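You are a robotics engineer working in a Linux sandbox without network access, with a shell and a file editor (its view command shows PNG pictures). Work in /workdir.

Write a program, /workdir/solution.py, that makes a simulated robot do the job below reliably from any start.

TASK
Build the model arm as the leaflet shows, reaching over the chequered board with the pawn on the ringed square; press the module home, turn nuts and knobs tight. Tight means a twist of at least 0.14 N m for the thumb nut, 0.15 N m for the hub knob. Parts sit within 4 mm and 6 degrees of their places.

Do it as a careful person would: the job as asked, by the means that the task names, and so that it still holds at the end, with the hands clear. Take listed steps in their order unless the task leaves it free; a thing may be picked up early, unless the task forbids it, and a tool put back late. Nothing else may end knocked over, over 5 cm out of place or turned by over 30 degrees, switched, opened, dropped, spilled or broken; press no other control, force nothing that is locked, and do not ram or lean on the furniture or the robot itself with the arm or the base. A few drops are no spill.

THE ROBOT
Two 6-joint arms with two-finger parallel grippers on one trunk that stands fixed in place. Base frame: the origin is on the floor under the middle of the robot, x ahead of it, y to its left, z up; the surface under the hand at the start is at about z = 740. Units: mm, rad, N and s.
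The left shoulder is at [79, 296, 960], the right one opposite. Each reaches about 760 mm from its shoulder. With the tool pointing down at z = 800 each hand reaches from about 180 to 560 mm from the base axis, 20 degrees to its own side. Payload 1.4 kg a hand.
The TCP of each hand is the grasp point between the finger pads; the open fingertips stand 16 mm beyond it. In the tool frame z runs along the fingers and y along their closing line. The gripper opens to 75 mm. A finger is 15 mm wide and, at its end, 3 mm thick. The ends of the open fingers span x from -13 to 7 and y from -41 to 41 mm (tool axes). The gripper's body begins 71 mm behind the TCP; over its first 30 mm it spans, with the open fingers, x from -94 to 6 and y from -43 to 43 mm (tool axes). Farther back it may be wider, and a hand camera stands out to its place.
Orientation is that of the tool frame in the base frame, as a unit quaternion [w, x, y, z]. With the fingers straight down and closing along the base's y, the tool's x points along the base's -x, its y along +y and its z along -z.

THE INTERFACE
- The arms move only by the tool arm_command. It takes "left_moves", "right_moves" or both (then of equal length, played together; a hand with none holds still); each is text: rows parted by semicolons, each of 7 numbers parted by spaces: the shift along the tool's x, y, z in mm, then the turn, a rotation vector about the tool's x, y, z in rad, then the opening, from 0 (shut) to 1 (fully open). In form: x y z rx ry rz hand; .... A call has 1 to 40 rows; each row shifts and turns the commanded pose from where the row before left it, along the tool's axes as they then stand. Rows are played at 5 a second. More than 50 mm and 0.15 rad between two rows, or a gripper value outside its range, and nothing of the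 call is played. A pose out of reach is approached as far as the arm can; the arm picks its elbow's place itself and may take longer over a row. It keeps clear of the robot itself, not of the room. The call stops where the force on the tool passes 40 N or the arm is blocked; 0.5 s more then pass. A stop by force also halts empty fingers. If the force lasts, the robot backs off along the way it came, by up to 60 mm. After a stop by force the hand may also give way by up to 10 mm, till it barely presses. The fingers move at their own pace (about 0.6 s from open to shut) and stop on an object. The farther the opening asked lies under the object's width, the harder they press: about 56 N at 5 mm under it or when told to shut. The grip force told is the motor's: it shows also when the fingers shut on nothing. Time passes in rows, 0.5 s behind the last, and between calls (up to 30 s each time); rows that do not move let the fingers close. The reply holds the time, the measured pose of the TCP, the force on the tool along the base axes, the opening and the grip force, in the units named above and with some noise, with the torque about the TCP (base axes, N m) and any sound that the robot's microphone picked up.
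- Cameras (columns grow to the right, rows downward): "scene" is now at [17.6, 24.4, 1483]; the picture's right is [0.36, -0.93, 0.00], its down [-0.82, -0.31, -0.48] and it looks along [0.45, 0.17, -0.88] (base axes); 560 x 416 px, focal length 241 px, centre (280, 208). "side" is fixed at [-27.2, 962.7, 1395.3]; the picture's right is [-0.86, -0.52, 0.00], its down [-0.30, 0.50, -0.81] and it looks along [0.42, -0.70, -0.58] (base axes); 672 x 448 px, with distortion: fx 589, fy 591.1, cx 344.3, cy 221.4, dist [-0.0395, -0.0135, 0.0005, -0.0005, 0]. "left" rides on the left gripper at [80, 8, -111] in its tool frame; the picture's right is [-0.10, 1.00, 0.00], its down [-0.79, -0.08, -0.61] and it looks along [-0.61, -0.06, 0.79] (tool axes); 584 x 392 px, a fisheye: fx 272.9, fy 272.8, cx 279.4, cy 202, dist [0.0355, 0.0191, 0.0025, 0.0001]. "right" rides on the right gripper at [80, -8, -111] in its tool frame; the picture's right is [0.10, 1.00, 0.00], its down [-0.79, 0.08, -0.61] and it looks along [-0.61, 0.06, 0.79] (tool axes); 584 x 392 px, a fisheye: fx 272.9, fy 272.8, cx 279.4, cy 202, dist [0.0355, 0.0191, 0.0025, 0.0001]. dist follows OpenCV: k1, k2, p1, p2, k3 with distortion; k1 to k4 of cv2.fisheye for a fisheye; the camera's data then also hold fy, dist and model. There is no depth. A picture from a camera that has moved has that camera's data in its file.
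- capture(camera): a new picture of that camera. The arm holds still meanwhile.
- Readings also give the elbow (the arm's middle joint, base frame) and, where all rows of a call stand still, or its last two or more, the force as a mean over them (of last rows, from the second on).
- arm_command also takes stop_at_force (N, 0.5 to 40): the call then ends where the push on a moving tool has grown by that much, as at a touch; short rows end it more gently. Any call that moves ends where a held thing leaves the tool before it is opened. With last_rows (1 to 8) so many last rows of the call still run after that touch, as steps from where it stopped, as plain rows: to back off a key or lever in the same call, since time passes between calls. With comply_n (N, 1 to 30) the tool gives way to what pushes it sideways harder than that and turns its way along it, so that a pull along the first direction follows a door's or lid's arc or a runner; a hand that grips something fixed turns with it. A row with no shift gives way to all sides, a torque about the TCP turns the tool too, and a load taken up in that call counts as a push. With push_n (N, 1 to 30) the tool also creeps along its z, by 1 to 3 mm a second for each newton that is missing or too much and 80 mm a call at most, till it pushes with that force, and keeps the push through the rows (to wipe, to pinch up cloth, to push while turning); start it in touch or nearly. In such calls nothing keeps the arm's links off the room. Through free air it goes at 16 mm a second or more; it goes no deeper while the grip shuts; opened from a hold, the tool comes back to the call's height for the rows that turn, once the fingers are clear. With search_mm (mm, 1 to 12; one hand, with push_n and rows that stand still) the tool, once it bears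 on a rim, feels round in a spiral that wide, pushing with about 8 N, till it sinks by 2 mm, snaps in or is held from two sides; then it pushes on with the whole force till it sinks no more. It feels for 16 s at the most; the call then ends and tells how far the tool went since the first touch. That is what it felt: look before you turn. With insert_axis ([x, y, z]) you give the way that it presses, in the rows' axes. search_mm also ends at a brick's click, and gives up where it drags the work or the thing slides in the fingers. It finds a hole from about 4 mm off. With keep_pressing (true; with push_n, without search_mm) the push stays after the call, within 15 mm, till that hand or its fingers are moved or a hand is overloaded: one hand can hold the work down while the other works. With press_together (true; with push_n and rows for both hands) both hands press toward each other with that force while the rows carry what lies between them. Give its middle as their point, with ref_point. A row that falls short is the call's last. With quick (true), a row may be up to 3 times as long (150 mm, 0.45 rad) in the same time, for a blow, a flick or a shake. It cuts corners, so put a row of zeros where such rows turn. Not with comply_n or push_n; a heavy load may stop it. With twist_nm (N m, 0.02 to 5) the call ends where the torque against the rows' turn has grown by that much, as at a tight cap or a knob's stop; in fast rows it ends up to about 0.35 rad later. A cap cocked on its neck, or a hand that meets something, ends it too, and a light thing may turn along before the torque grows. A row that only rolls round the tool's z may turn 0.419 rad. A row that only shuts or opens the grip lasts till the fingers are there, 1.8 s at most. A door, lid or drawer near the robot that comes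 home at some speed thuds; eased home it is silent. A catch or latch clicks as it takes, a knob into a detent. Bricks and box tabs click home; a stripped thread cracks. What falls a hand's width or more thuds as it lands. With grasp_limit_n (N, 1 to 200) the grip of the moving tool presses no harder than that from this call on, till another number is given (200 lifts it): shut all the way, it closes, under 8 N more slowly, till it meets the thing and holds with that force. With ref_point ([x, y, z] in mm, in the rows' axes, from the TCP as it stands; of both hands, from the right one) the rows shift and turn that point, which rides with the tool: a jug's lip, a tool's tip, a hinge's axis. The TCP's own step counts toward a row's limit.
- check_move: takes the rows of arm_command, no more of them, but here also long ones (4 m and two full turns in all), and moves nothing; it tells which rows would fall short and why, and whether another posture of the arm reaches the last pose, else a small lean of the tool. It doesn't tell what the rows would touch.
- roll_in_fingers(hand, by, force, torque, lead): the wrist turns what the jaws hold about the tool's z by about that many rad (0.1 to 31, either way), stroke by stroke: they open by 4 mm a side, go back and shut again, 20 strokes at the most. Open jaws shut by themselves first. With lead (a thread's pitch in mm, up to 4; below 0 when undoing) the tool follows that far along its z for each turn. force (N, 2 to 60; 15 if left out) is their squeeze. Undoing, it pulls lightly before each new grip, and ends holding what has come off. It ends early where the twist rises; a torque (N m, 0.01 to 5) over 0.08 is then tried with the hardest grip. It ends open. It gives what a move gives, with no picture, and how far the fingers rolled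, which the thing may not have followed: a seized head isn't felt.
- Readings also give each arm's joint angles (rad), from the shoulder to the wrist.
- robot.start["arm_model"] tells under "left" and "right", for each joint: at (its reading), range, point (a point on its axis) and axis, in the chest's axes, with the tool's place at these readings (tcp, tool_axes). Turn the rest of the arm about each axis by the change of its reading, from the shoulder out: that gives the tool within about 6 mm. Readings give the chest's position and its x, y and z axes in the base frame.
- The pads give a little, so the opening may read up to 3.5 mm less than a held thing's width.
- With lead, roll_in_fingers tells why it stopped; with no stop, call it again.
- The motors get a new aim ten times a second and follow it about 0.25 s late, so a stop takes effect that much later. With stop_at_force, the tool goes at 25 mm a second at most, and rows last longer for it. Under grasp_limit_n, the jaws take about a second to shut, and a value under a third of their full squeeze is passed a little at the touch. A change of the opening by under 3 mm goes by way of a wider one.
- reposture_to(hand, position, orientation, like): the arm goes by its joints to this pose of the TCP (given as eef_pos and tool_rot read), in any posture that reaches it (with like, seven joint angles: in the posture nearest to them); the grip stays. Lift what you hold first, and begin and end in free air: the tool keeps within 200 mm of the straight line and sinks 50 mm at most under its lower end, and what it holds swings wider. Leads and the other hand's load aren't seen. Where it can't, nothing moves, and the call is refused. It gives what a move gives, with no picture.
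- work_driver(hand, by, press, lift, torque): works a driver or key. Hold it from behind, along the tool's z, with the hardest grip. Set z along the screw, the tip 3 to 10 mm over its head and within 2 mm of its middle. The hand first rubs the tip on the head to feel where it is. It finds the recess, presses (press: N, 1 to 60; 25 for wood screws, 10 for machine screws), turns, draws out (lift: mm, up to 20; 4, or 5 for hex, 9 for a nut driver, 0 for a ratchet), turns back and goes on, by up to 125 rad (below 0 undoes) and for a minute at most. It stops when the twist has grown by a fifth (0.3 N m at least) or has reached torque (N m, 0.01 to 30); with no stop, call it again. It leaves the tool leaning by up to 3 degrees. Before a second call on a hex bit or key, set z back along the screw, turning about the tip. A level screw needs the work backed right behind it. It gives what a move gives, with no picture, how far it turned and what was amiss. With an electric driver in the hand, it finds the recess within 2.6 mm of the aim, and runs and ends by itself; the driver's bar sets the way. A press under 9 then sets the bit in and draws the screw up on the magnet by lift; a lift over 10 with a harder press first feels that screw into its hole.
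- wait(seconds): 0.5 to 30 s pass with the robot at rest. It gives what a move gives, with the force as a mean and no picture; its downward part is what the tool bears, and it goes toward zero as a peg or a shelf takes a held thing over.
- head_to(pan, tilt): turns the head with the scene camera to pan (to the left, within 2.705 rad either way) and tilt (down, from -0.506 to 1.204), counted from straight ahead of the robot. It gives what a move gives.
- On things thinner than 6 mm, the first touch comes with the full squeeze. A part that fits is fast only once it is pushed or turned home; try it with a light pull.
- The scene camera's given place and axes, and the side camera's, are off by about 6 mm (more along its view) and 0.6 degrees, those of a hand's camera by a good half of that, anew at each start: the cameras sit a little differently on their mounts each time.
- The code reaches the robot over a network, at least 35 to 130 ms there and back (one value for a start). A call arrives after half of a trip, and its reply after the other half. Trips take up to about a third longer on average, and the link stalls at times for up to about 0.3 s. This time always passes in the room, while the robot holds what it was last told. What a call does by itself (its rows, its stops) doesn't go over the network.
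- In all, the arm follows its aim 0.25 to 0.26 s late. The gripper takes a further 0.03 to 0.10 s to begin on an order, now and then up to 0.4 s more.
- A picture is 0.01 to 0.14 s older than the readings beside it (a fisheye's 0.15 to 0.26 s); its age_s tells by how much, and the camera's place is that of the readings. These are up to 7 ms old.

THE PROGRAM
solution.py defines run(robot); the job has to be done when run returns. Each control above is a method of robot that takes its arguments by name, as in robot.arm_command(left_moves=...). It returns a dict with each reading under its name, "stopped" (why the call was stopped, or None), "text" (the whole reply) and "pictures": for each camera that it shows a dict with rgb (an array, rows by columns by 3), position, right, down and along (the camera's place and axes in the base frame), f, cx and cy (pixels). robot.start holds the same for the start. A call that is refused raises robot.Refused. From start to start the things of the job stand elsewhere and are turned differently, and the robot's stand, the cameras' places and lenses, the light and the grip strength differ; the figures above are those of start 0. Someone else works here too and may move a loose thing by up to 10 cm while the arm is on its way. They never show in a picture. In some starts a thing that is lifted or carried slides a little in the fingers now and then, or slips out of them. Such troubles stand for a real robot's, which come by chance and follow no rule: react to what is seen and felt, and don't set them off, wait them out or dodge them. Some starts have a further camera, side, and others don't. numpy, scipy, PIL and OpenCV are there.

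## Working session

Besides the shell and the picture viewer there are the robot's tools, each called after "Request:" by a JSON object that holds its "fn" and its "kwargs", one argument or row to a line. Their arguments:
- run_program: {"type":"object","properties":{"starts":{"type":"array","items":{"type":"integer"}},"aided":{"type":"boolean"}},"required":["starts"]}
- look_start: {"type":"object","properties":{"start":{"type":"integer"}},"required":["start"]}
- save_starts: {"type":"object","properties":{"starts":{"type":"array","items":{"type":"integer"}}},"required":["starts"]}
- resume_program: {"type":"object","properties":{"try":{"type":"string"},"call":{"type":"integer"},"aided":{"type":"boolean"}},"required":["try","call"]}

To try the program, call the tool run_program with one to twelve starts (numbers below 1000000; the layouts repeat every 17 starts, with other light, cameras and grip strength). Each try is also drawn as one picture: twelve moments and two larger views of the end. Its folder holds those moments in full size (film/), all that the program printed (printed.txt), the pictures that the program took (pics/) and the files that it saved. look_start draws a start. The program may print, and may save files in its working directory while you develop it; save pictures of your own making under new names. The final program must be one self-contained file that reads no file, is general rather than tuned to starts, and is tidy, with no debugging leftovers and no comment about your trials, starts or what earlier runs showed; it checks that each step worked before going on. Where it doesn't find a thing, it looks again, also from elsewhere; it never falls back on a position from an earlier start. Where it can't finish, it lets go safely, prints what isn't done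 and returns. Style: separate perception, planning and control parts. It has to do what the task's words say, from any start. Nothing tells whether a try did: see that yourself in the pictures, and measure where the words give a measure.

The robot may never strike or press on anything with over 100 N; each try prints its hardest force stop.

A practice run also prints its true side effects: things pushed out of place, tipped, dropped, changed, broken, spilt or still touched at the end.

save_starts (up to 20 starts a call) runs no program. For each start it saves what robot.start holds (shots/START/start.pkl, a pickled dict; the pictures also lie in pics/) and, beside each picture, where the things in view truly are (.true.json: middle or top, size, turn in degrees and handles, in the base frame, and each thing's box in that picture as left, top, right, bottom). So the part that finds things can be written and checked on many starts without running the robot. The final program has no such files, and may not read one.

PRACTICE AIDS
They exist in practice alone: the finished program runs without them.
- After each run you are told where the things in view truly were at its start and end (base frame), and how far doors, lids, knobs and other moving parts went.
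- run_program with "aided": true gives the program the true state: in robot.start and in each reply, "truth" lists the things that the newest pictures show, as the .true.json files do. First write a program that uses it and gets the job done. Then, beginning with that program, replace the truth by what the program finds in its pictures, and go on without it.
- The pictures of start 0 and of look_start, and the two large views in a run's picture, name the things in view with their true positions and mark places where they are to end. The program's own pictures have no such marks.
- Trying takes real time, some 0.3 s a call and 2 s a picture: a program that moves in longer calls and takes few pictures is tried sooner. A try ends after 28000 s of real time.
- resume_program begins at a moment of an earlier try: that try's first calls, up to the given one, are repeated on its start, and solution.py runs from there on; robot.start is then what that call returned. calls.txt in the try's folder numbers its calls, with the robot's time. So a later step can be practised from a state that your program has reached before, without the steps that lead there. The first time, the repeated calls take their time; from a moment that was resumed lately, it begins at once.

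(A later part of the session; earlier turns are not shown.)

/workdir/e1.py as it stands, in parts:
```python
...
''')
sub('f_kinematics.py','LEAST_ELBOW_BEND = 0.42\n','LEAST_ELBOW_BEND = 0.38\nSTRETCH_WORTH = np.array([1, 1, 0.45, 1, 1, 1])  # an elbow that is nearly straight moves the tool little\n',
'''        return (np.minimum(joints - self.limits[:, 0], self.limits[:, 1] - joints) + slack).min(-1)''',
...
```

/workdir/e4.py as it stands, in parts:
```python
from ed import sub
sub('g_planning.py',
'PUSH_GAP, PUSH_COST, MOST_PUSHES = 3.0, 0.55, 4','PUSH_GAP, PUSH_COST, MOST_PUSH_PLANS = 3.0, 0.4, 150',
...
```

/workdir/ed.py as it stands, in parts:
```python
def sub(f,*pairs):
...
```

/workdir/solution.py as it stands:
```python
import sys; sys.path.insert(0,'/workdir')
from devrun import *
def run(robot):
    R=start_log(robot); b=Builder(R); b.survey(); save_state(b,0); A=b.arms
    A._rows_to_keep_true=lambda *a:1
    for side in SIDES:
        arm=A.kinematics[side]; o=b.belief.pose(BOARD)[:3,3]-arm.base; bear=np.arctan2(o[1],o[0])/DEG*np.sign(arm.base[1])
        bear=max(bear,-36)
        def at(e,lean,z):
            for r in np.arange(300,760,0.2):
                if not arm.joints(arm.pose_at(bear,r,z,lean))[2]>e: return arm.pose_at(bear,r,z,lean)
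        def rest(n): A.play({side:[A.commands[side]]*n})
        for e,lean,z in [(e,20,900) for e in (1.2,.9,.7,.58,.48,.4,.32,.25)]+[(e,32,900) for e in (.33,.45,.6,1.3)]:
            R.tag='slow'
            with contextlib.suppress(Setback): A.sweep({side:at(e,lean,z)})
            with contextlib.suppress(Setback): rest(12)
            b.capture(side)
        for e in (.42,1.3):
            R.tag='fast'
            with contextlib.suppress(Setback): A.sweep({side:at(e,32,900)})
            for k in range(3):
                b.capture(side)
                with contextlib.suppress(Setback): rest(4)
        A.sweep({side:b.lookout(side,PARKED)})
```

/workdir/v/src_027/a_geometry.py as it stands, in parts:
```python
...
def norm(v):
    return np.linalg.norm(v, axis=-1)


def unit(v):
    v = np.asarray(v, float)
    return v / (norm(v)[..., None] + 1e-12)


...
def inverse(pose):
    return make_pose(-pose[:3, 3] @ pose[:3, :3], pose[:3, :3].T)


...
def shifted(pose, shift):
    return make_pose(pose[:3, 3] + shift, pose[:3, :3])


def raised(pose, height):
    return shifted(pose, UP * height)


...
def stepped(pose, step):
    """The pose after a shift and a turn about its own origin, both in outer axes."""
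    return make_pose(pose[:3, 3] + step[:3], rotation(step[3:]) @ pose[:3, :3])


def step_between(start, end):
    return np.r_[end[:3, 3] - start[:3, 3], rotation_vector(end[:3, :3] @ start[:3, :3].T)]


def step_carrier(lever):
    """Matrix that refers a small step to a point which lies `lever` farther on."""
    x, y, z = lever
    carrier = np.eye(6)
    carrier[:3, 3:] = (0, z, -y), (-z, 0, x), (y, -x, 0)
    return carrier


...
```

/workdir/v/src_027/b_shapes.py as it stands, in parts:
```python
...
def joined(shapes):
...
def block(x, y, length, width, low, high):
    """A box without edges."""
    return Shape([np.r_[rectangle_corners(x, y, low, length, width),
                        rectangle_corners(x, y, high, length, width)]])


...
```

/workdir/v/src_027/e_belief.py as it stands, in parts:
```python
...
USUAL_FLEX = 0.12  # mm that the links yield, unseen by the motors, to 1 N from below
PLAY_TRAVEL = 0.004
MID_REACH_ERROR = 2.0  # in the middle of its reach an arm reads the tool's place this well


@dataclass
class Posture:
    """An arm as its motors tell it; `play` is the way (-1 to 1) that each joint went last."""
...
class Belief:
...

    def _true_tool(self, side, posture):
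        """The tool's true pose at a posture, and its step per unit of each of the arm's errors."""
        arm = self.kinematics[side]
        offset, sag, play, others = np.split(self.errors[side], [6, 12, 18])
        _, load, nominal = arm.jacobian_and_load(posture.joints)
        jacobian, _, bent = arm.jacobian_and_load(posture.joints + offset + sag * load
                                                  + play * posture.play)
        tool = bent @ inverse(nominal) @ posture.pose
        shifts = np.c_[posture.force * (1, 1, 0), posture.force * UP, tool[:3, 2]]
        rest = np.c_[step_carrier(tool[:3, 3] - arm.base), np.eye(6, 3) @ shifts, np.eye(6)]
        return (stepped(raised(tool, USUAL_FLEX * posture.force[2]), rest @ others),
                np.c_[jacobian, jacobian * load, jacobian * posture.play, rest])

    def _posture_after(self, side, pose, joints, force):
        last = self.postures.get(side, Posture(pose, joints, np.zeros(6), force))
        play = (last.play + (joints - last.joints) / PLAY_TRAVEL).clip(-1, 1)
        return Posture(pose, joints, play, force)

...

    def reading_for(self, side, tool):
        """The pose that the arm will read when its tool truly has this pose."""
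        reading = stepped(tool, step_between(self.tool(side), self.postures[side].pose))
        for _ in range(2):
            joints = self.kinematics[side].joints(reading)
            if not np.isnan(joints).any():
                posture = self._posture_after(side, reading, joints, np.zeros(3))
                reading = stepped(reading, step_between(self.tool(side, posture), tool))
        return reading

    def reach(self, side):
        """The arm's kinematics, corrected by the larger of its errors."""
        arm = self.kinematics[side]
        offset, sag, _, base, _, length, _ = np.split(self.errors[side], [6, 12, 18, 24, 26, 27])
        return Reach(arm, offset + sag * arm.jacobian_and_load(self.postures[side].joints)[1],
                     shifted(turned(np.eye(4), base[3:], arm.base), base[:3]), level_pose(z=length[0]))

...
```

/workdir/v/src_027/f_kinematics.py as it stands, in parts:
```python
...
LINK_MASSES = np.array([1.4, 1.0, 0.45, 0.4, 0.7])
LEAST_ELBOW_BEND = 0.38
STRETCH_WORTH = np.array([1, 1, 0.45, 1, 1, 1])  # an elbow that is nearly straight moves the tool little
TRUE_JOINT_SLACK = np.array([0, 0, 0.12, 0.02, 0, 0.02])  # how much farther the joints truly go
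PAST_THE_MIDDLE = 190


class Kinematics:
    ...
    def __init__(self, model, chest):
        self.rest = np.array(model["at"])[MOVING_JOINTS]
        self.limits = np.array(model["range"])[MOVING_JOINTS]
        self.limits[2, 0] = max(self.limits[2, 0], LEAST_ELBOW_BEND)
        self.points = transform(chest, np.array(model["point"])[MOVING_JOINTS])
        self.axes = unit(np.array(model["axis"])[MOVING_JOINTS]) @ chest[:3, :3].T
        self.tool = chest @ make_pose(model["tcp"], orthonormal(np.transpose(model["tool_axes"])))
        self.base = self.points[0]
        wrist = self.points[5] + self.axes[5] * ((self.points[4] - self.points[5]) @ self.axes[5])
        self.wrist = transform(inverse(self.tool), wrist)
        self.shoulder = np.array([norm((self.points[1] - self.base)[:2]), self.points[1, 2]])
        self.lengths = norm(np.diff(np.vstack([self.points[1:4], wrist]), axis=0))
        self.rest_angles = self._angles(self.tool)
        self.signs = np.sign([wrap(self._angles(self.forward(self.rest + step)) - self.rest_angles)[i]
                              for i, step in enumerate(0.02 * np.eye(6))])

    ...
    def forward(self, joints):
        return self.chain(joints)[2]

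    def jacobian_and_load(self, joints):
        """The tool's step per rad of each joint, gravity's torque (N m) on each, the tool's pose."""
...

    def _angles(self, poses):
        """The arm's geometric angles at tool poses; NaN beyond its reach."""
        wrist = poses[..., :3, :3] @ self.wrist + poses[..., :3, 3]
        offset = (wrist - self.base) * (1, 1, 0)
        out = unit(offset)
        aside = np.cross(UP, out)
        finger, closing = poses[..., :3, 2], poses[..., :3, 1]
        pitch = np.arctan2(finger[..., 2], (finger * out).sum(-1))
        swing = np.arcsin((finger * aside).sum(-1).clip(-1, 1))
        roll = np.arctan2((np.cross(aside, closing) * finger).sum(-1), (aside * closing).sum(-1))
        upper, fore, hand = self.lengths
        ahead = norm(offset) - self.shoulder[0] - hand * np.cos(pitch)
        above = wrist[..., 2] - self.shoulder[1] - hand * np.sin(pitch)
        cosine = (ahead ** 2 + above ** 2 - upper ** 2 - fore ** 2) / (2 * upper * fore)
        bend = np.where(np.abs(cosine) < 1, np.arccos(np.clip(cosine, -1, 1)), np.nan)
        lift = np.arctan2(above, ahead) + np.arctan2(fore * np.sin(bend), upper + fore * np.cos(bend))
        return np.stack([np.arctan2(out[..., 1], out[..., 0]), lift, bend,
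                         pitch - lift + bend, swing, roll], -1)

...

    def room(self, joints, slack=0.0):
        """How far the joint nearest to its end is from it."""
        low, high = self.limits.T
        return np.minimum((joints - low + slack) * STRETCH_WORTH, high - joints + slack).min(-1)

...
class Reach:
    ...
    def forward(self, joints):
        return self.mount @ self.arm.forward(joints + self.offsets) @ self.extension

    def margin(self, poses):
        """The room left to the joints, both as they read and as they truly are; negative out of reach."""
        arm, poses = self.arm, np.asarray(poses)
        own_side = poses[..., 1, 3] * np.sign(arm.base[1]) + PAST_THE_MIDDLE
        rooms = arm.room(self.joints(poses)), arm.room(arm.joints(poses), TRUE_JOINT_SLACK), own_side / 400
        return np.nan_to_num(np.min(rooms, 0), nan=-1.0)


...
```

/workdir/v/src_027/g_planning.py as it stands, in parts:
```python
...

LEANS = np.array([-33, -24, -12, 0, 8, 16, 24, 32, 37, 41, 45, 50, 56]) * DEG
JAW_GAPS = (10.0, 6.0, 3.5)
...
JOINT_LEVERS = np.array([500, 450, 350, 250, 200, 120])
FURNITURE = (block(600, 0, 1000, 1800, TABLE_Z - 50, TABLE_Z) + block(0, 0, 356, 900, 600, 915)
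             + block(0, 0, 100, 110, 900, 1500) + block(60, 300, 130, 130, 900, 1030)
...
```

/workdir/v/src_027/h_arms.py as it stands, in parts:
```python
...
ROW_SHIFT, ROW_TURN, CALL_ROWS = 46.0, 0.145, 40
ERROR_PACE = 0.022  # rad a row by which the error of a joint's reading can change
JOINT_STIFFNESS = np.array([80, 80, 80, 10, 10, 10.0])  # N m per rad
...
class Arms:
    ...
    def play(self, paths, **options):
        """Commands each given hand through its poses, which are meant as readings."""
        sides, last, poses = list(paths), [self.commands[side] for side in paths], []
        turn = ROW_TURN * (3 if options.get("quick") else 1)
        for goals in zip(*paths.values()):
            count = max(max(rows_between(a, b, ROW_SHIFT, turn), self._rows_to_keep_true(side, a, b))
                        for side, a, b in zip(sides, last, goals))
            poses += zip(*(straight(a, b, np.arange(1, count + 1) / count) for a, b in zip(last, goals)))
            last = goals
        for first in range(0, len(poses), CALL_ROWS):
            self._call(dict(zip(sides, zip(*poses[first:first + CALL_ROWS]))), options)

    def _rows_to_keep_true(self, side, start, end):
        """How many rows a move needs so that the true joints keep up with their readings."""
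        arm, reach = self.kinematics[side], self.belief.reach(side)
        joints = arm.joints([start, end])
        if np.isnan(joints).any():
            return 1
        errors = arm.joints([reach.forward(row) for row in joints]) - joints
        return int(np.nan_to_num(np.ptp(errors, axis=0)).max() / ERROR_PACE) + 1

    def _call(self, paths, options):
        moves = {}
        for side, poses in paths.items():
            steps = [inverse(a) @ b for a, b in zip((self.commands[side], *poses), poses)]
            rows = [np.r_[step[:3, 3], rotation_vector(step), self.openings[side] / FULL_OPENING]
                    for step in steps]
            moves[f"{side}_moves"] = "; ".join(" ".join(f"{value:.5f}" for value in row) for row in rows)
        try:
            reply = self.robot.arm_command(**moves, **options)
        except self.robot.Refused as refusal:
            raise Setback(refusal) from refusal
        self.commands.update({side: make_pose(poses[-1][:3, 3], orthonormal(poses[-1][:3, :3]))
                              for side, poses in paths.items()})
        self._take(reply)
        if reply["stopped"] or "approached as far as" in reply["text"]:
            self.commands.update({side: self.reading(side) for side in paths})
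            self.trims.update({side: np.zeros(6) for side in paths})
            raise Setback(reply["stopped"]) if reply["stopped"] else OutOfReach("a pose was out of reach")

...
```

```bash
cd /workdir; cat ed.py; cat > e5.py <<'EOF'
from ed import sub
sub('e_belief.py',
'''MID_REACH_ERROR = 2.0  # in the middle of its reach an arm reads the tool's place this well
''','''MID_REACH_ERROR = 2.0  # in the middle of its reach an arm reads the tool's place this well
IN_METRES, DAMPING = np.r_[np.full(3, 1e-3), np.ones(3)], 0.01
''',
('''    def _true_tool(self, side, posture):''','''    def _posture_after('''),
'''    def _joint_rates(self, side, joints, play):
        """How far the joints truly are from their readings, per unit of each error that lies in them."""
        arm = self.kinematics[side]
        jacobian, load, tool = arm.jacobian_and_load(joints)
        weighted = jacobian.T * IN_METRES ** 2
        per_step = np.linalg.solve(weighted @ jacobian + DAMPING ** 2 * np.eye(6), weighted)
        return np.c_[np.eye(6), np.diag(load), np.eye(6) * play, per_step @ step_carrier(tool[:3, 3] - arm.base)]

    def joint_errors(self, side, joints):
        return self._joint_rates(side, joints, 0) @ self.errors[side][:24]

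    def _true_tool(self, side, posture):
        """The tool's true pose at a posture, and its step per unit of each of the arm's errors."""
        arm = self.kinematics[side]
        in_joints, others = np.split(self.errors[side], [24])
        rates = self._joint_rates(side, posture.joints, posture.play)
        jacobian, _, bent = arm.jacobian_and_load(posture.joints + rates @ in_joints)
        tool = bent @ inverse(arm.forward(posture.joints)) @ posture.pose
        shifts = np.c_[posture.force * (1, 1, 0), posture.force * UP, tool[:3, 2]]
        rest = np.c_[np.eye(6, 3) @ shifts, np.eye(6)]
        return stepped(raised(tool, USUAL_FLEX * posture.force[2]), rest @ others), np.c_[jacobian @ rates, rest]

''',
('''    def reading_for(self, side, tool):''','''    def reach(self, side):'''),
'''    def reading_for(self, side, tool):
        """The pose that the arm will read when its tool truly has this pose, or is as near to it as can be."""
        arm = self.kinematics[side]
        reading = arm.unstretched(stepped(tool, step_between(self.tool(side), self.postures[side].pose)))
        for _ in range(6):
            joints = arm.joints(reading)
            if np.isnan(joints).any():
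                break
            step = step_between(self.tool(side, self._posture_after(side, reading, joints, np.zeros(3))), tool)
            reading = arm.unstretched(stepped(reading, step))
            if norm(step[:3]) < 0.4:
                break
        return reading

''')
sub('f_kinematics.py',
'''LEAST_ELBOW_BEND = 0.38
''','''STRAIGHT_ELBOW, LEAST_BEND = 0.24, 0.14
''',
'''max(self.limits[2, 0], LEAST_ELBOW_BEND)''','''max(self.limits[2, 0], STRAIGHT_ELBOW + LEAST_BEND)''',
('''    def _angles(self, poses):''','''        cosine = (ahead'''),
'''    def _plane(self, poses):
        """The arm's outward direction, the hand's pitch, and the forearm's end as seen from the shoulder."""
        wrist = poses[..., :3, :3] @ self.wrist + poses[..., :3, 3]
        offset = (wrist - self.base) * (1, 1, 0)
        out = unit(offset)
        pitch = np.arctan2(poses[..., 2, 2], (poses[..., :3, 2] * out).sum(-1))
        return (out, pitch, norm(offset) - self.shoulder[0] - self.lengths[2] * np.cos(pitch),
                wrist[..., 2] - self.shoulder[1] - self.lengths[2] * np.sin(pitch))

    def _angles(self, poses):
        """The arm's geometric angles at tool poses; NaN beyond its reach."""
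        out, pitch, ahead, above = self._plane(poses)
        aside = np.cross(UP, out)
        finger, closing = poses[..., :3, 2], poses[..., :3, 1]
        swing = np.arcsin((finger * aside).sum(-1).clip(-1, 1))
        roll = np.arctan2((np.cross(aside, closing) * finger).sum(-1), (aside * closing).sum(-1))
        upper, fore, _ = self.lengths
''',
'''    def room(self, joints, slack=0.0):''','''    def unstretched(self, pose):
        """A tool pose, drawn toward the shoulder as far as it takes to leave the elbow bent."""
        out, _, ahead, above = self._plane(pose)
        longest = self.lengths[:2].sum() * np.cos(0.6 * LEAST_BEND)
        return shifted(pose, (out * ahead + UP * above) * min(longest / np.hypot(ahead, above) - 1, 0))

    def room(self, joints, slack=0.0):''',
'''        rooms = arm.room(self.joints(poses)), arm.room(arm.joints(poses), TRUE_JOINT_SLACK), own_side / 400
''','''        read, true = self.joints(poses), arm.joints(poses)
        read_bend, true_bend = read[..., 2] - STRAIGHT_ELBOW, true[..., 2] - STRAIGHT_ELBOW
        lost = np.maximum(true_bend ** 2 - read_bend ** 2 - HARMLESS_BEND ** 2, 0)
        read[..., 2] = STRAIGHT_ELBOW + np.sqrt(np.maximum(read_bend ** 2 - lost, 0))
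        rooms = arm.room(read), arm.room(true, TRUE_JOINT_SLACK), own_side / 400
''',
'''PAST_THE_MIDDLE = 190
''','''HARMLESS_BEND = 0.3  # an elbow that is bent farther than this when it reads straight stops stretching early
PAST_THE_MIDDLE = 190
''')
sub('h_arms.py',
'ERROR_PACE = 0.022','ERROR_PACE = 0.018',
'''        for goals in zip(*paths.values()):
''','''        for goals in zip(*(map(self.kinematics[side].unstretched, path) for side, path in paths.items())):
''',
('''        arm, reach = self.kinematics[side], self.belief.reach(side)
        joints = arm.joints([start, end])''','''    def _call('''),
'''        joints = self.kinematics[side].joints([start, end])
        if np.isnan(joints).any():
            return 1
        return int(np.ptp([self.belief.joint_errors(side, row) for row in joints], axis=0).max() / ERROR_PACE) + 1

''')
sub('g_planning.py',
('''FURNITURE = (''','''@dataclass
class Berth'''),
'''FURNITURE = (block(600, 0, 1000, 1800, TABLE_Z - 50, TABLE_Z) + block(40, 0, 246, 868, 798, 862)
             + block(0, 0, 100, 110, 600, 1500) + joined(block(60, y, 130, 130, 860, 1030) for y in (-300, 300)))


''',
'45, 50, 56])','45, 50, 53, 56])')
EOF
python e5.py; grep -n "LEAST_ELBOW" -r src *.py | head; sed -n 1,60p fake.py
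```

```text
def sub(f,*pairs):
    p='/workdir/src/'+f; s=open(p).read()
    for a,b in zip(pairs[::2],pairs[1::2]):
        if isinstance(a,tuple):
            i=s.index(a[0]); j=s.index(a[1],i+1) if a[1] else len(s); s=s[:i]+b+s[j:]
        else:
            assert s.count(a)==1,(f,s.count(a),a); s=s.replace(a,b)
    open(p,'w').write(s)
e1.py:190:sub('f_kinematics.py','LEAST_ELBOW_BEND = 0.42\n','LEAST_ELBOW_BEND = 0.38\nSTRETCH_WORTH = np.array([1, 1, 0.45, 1, 1, 1])  # an elbow that is nearly straight moves the tool little\n',
e5.py:48:'''LEAST_ELBOW_BEND = 0.38
e5.py:51:'''max(self.limits[2, 0], LEAST_ELBOW_BEND)''','''max(self.limits[2, 0], STRAIGHT_ELBOW + LEAST_BEND)''',
"""A kinematic stand-in that replays survey pictures, to catch coding slips."""
from dev import *
import dev
class Fake:
    Refused=RuntimeError
    def __init__(s,n):
        s.d='runs/006_start%d'%n; s.start,s.R=record(s.d); s.r=dict(s.start); s.K={k:Kinematics(s.start['arm_model'][k],make_pose(s.start['chest position'])) for k in SIDES}
        s.C={k:quaternion_pose(s.r[k+'_eef_pos'],s.r[k+'_tool_rot']) for k in SIDES}; s.w=0; s.pics=0; s.calls=0
    def head_to(s,**k): return s.r
    def capture(s,camera): s.pics+=1; return {'pictures':{camera:picture(s.d,s.R[2])[1] if camera=='scene' else s.start['pictures'][camera]}}
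    def arm_command(s,**kw):
        r=dict(s.r,stopped=None,text='heard: snap',pictures={}); s.calls+=1
        for k in SIDES:
            if k+'_moves' in kw:
                rows=[np.array(x.split(),float) for x in kw[k+'_moves'].split(';')]; assert len(rows)<=40
                for x in rows:
                    assert norm(x[:3])<=50 and norm(x[3:6])<=.15*(1+2*(kw.get('quick',0))) and 0<=x[6]<=1; s.C[k]=s.C[k]@make_pose(x[:3],rotation(x[3:6])); q=s.K[k].joints(s.C[k])
                    if not ((q>s.K[k].limits[:,0]-[0,0,.11,0,0,0])&(q<s.K[k].limits[:,1])).all(): print('LIMIT',q)
                r[k+'_eef_pos']=s.C[k][:3,3]; r[k+'_joint angles']=np.insert(q,2,0); r[k+'_gripper_width']=max(x[6]*75,s.w); r[k+'_torque']=[0,0,.3]
        if 'twist_nm' in kw:
            s.k=getattr(s,'k',0)+1
            if s.k%6 in (5,0): r['stopped']='torque grew'
        r['t']+=len(rows)*.2+.6; s.r=r; return r
if __name__=='__main__':
  for n in map(int,sys.argv[1:]):
    f=Fake(n); b=Builder(f); t0=time.time(); w=b.world
    for s in SIDES: w.mount_camera(s,f.start['pictures'][s],75)
    b.arms.sweep({s:b.lookout(s,PARKED) for s in SIDES})
    B,L,F,cl,w.table=pickle.load(open('v/found%d.pkl'%n,'rb')); w.add(BOARD,BASEBOARD.shape,B,on_table(1,1)); w.scenery=LEAFLET_SHAPE.at(L)+Shape(cl); dev.find_parts=lambda *a:[(getattr(dev,k),P) for k,P in F]; dev.TableMap=lambda *a:0; w.find([],STEPS)
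    dev.locate=lambda v,s,p,c,*a,**k:Fit(p,c*.5,.9,1000,0); dev.log=lambda *a:print(*a[:4]) if a[0] in("SETBACK","== fetch"," rake?") else 0
    def pick(step,t,p=b.pick): f.w=t.grip.width-1; p(step,t)
    b.pick=pick
    for st in STEPS:
        try: b.take_step(st)
        except Setback as e: print(n,st.name,e); break
    print(n,'t',f.r['t'],f.pics,f.calls,'cpu',time.time()-t0); dev.locate=locate
```

```bash
cd /workdir && wc -l src/*.py && cat ed.py && cat devrun.py && cat build.py && cat fake.py | head -80
```

```text
   125 src/a_geometry.py
   240 src/b_shapes.py
    33 src/c_hand.py
   240 src/c_kit.py
   209 src/d_vision.py
   191 src/d_x_finding.py
   187 src/e_belief.py
   160 src/e_world.py
   129 src/f_kinematics.py
   384 src/g_planning.py
   176 src/h_arms.py
   167 src/i_hands.py
   566 src/j_builder.py
  2807 total
def sub(f,*pairs):
    p='/workdir/src/'+f; s=open(p).read()
    for a,b in zip(pairs[::2],pairs[1::2]):
        if isinstance(a,tuple):
            i=s.index(a[0]); j=s.index(a[1],i+1) if a[1] else len(s); s=s[:i]+b+s[j:]
        else:
            assert s.count(a)==1,(f,s.count(a),a); s=s.replace(a,b)
    open(p,'w').write(s)
from dev import *
import traceback
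class Late(BaseException): pass
def go(b,R,first=0,last=99,cap=2100):
    out=[]
    R.cap=cap; R.Late=Late
    for i,step in list(enumerate(STEPS))[first:last]:
        save_state(b,i); t0=R.last['t']
        try: b.take_step(step); out.append('%d:%.0f'%(i,R.last['t']-t0))
        except Late: out.append('%d LATE'%i); break
        except Setback as e:
            out.append('%d FAIL %s'%(i,e)); log('FAIL',step.name,e); save_state(b,i+100); break
        except Exception:
            log(traceback.format_exc()); out.append('%d CRASH'%i); break
    else:
        save_state(b,min(last,len(STEPS)))
    print(' '.join(out)); R.cap=1e9
    try: b.park()
    except Exception as e: log('park',e)
def number(): return int(os.getcwd().split('start')[-1])
import glob,re
parts=[]
for f in sorted(glob.glob('/workdir/src/*.py')):
    parts.append(''.join(l for l in open(f) if '#DEV' not in l).strip('\n')+'\n')
s='\n\n'.join(parts); open('/workdir/solution.py','w').write(s); compile(s,'s','exec'); print(len(s.split('\n')),'lines; longest',max(map(len,s.split('\n'))))
"""A kinematic stand-in that replays survey pictures, to catch coding slips."""
from dev import *
import dev
class Fake:
    Refused=RuntimeError
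    def __init__(s,n):
        s.d='runs/006_start%d'%n; s.start,s.R=record(s.d); s.r=dict(s.start); s.K={k:Kinematics(s.start['arm_model'][k],make_pose(s.start['chest position'])) for k in SIDES}
        s.C={k:quaternion_pose(s.r[k+'_eef_pos'],s.r[k+'_tool_rot']) for k in SIDES}; s.w=0; s.pics=0; s.calls=0
    def head_to(s,**k): return s.r
    def capture(s,camera): s.pics+=1; return {'pictures':{camera:picture(s.d,s.R[2])[1] if camera=='scene' else s.start['pictures'][camera]}}
    def arm_command(s,**kw):
        r=dict(s.r,stopped=None,text='heard: snap',pictures={}); s.calls+=1
        for k in SIDES:
            if k+'_moves' in kw:
                rows=[np.array(x.split(),float) for x in kw[k+'_moves'].split(';')]; assert len(rows)<=40
                for x in rows:
                    assert norm(x[:3])<=50 and norm(x[3:6])<=.15*(1+2*(kw.get('quick',0))) and 0<=x[6]<=1; s.C[k]=s.C[k]@make_pose(x[:3],rotation(x[3:6])); q=s.K[k].joints(s.C[k])
                    if not ((q>s.K[k].limits[:,0]-[0,0,.11,0,0,0])&(q<s.K[k].limits[:,1])).all(): print('LIMIT',q)
                r[k+'_eef_pos']=s.C[k][:3,3]; r[k+'_joint angles']=np.insert(q,2,0); r[k+'_gripper_width']=max(x[6]*75,s.w); r[k+'_torque']=[0,0,.3]
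        if 'twist_nm' in kw:
            s.k=getattr(s,'k',0)+1
            if s.k%6 in (5,0): r['stopped']='torque grew'
        r['t']+=len(rows)*.2+.6; s.r=r; return r
if __name__=='__main__':
  for n in map(int,sys.argv[1:]):
    f=Fake(n); b=Builder(f); t0=time.time(); w=b.world
    for s in SIDES: w.mount_camera(s,f.start['pictures'][s],75)
    b.arms.sweep({s:b.lookout(s,PARKED) for s in SIDES})
    B,L,F,cl,w.table=pickle.load(open('v/found%d.pkl'%n,'rb')); w.add(BOARD,BASEBOARD.shape,B,on_table(1,1)); w.scenery=LEAFLET_SHAPE.at(L)+Shape(cl); dev.find_parts=lambda *a:[(getattr(dev,k),P) for k,P in F]; dev.TableMap=lambda *a:0; w.find([],STEPS)
    dev.locate=lambda v,s,p,c,*a,**k:Fit(p,c*.5,.9,1000,0); dev.log=lambda *a:print(*a[:4]) if a[0] in("SETBACK","== fetch"," rake?") else 0
    def pick(step,t,p=b.pick): f.w=t.grip.width-1; p(step,t)
    b.pick=pick
    for st in STEPS:
        try: b.take_step(st)
        except Setback as e: print(n,st.name,e); break
    print(n,'t',f.r['t'],f.pics,f.calls,'cpu',time.time()-t0); dev.locate=locate
```

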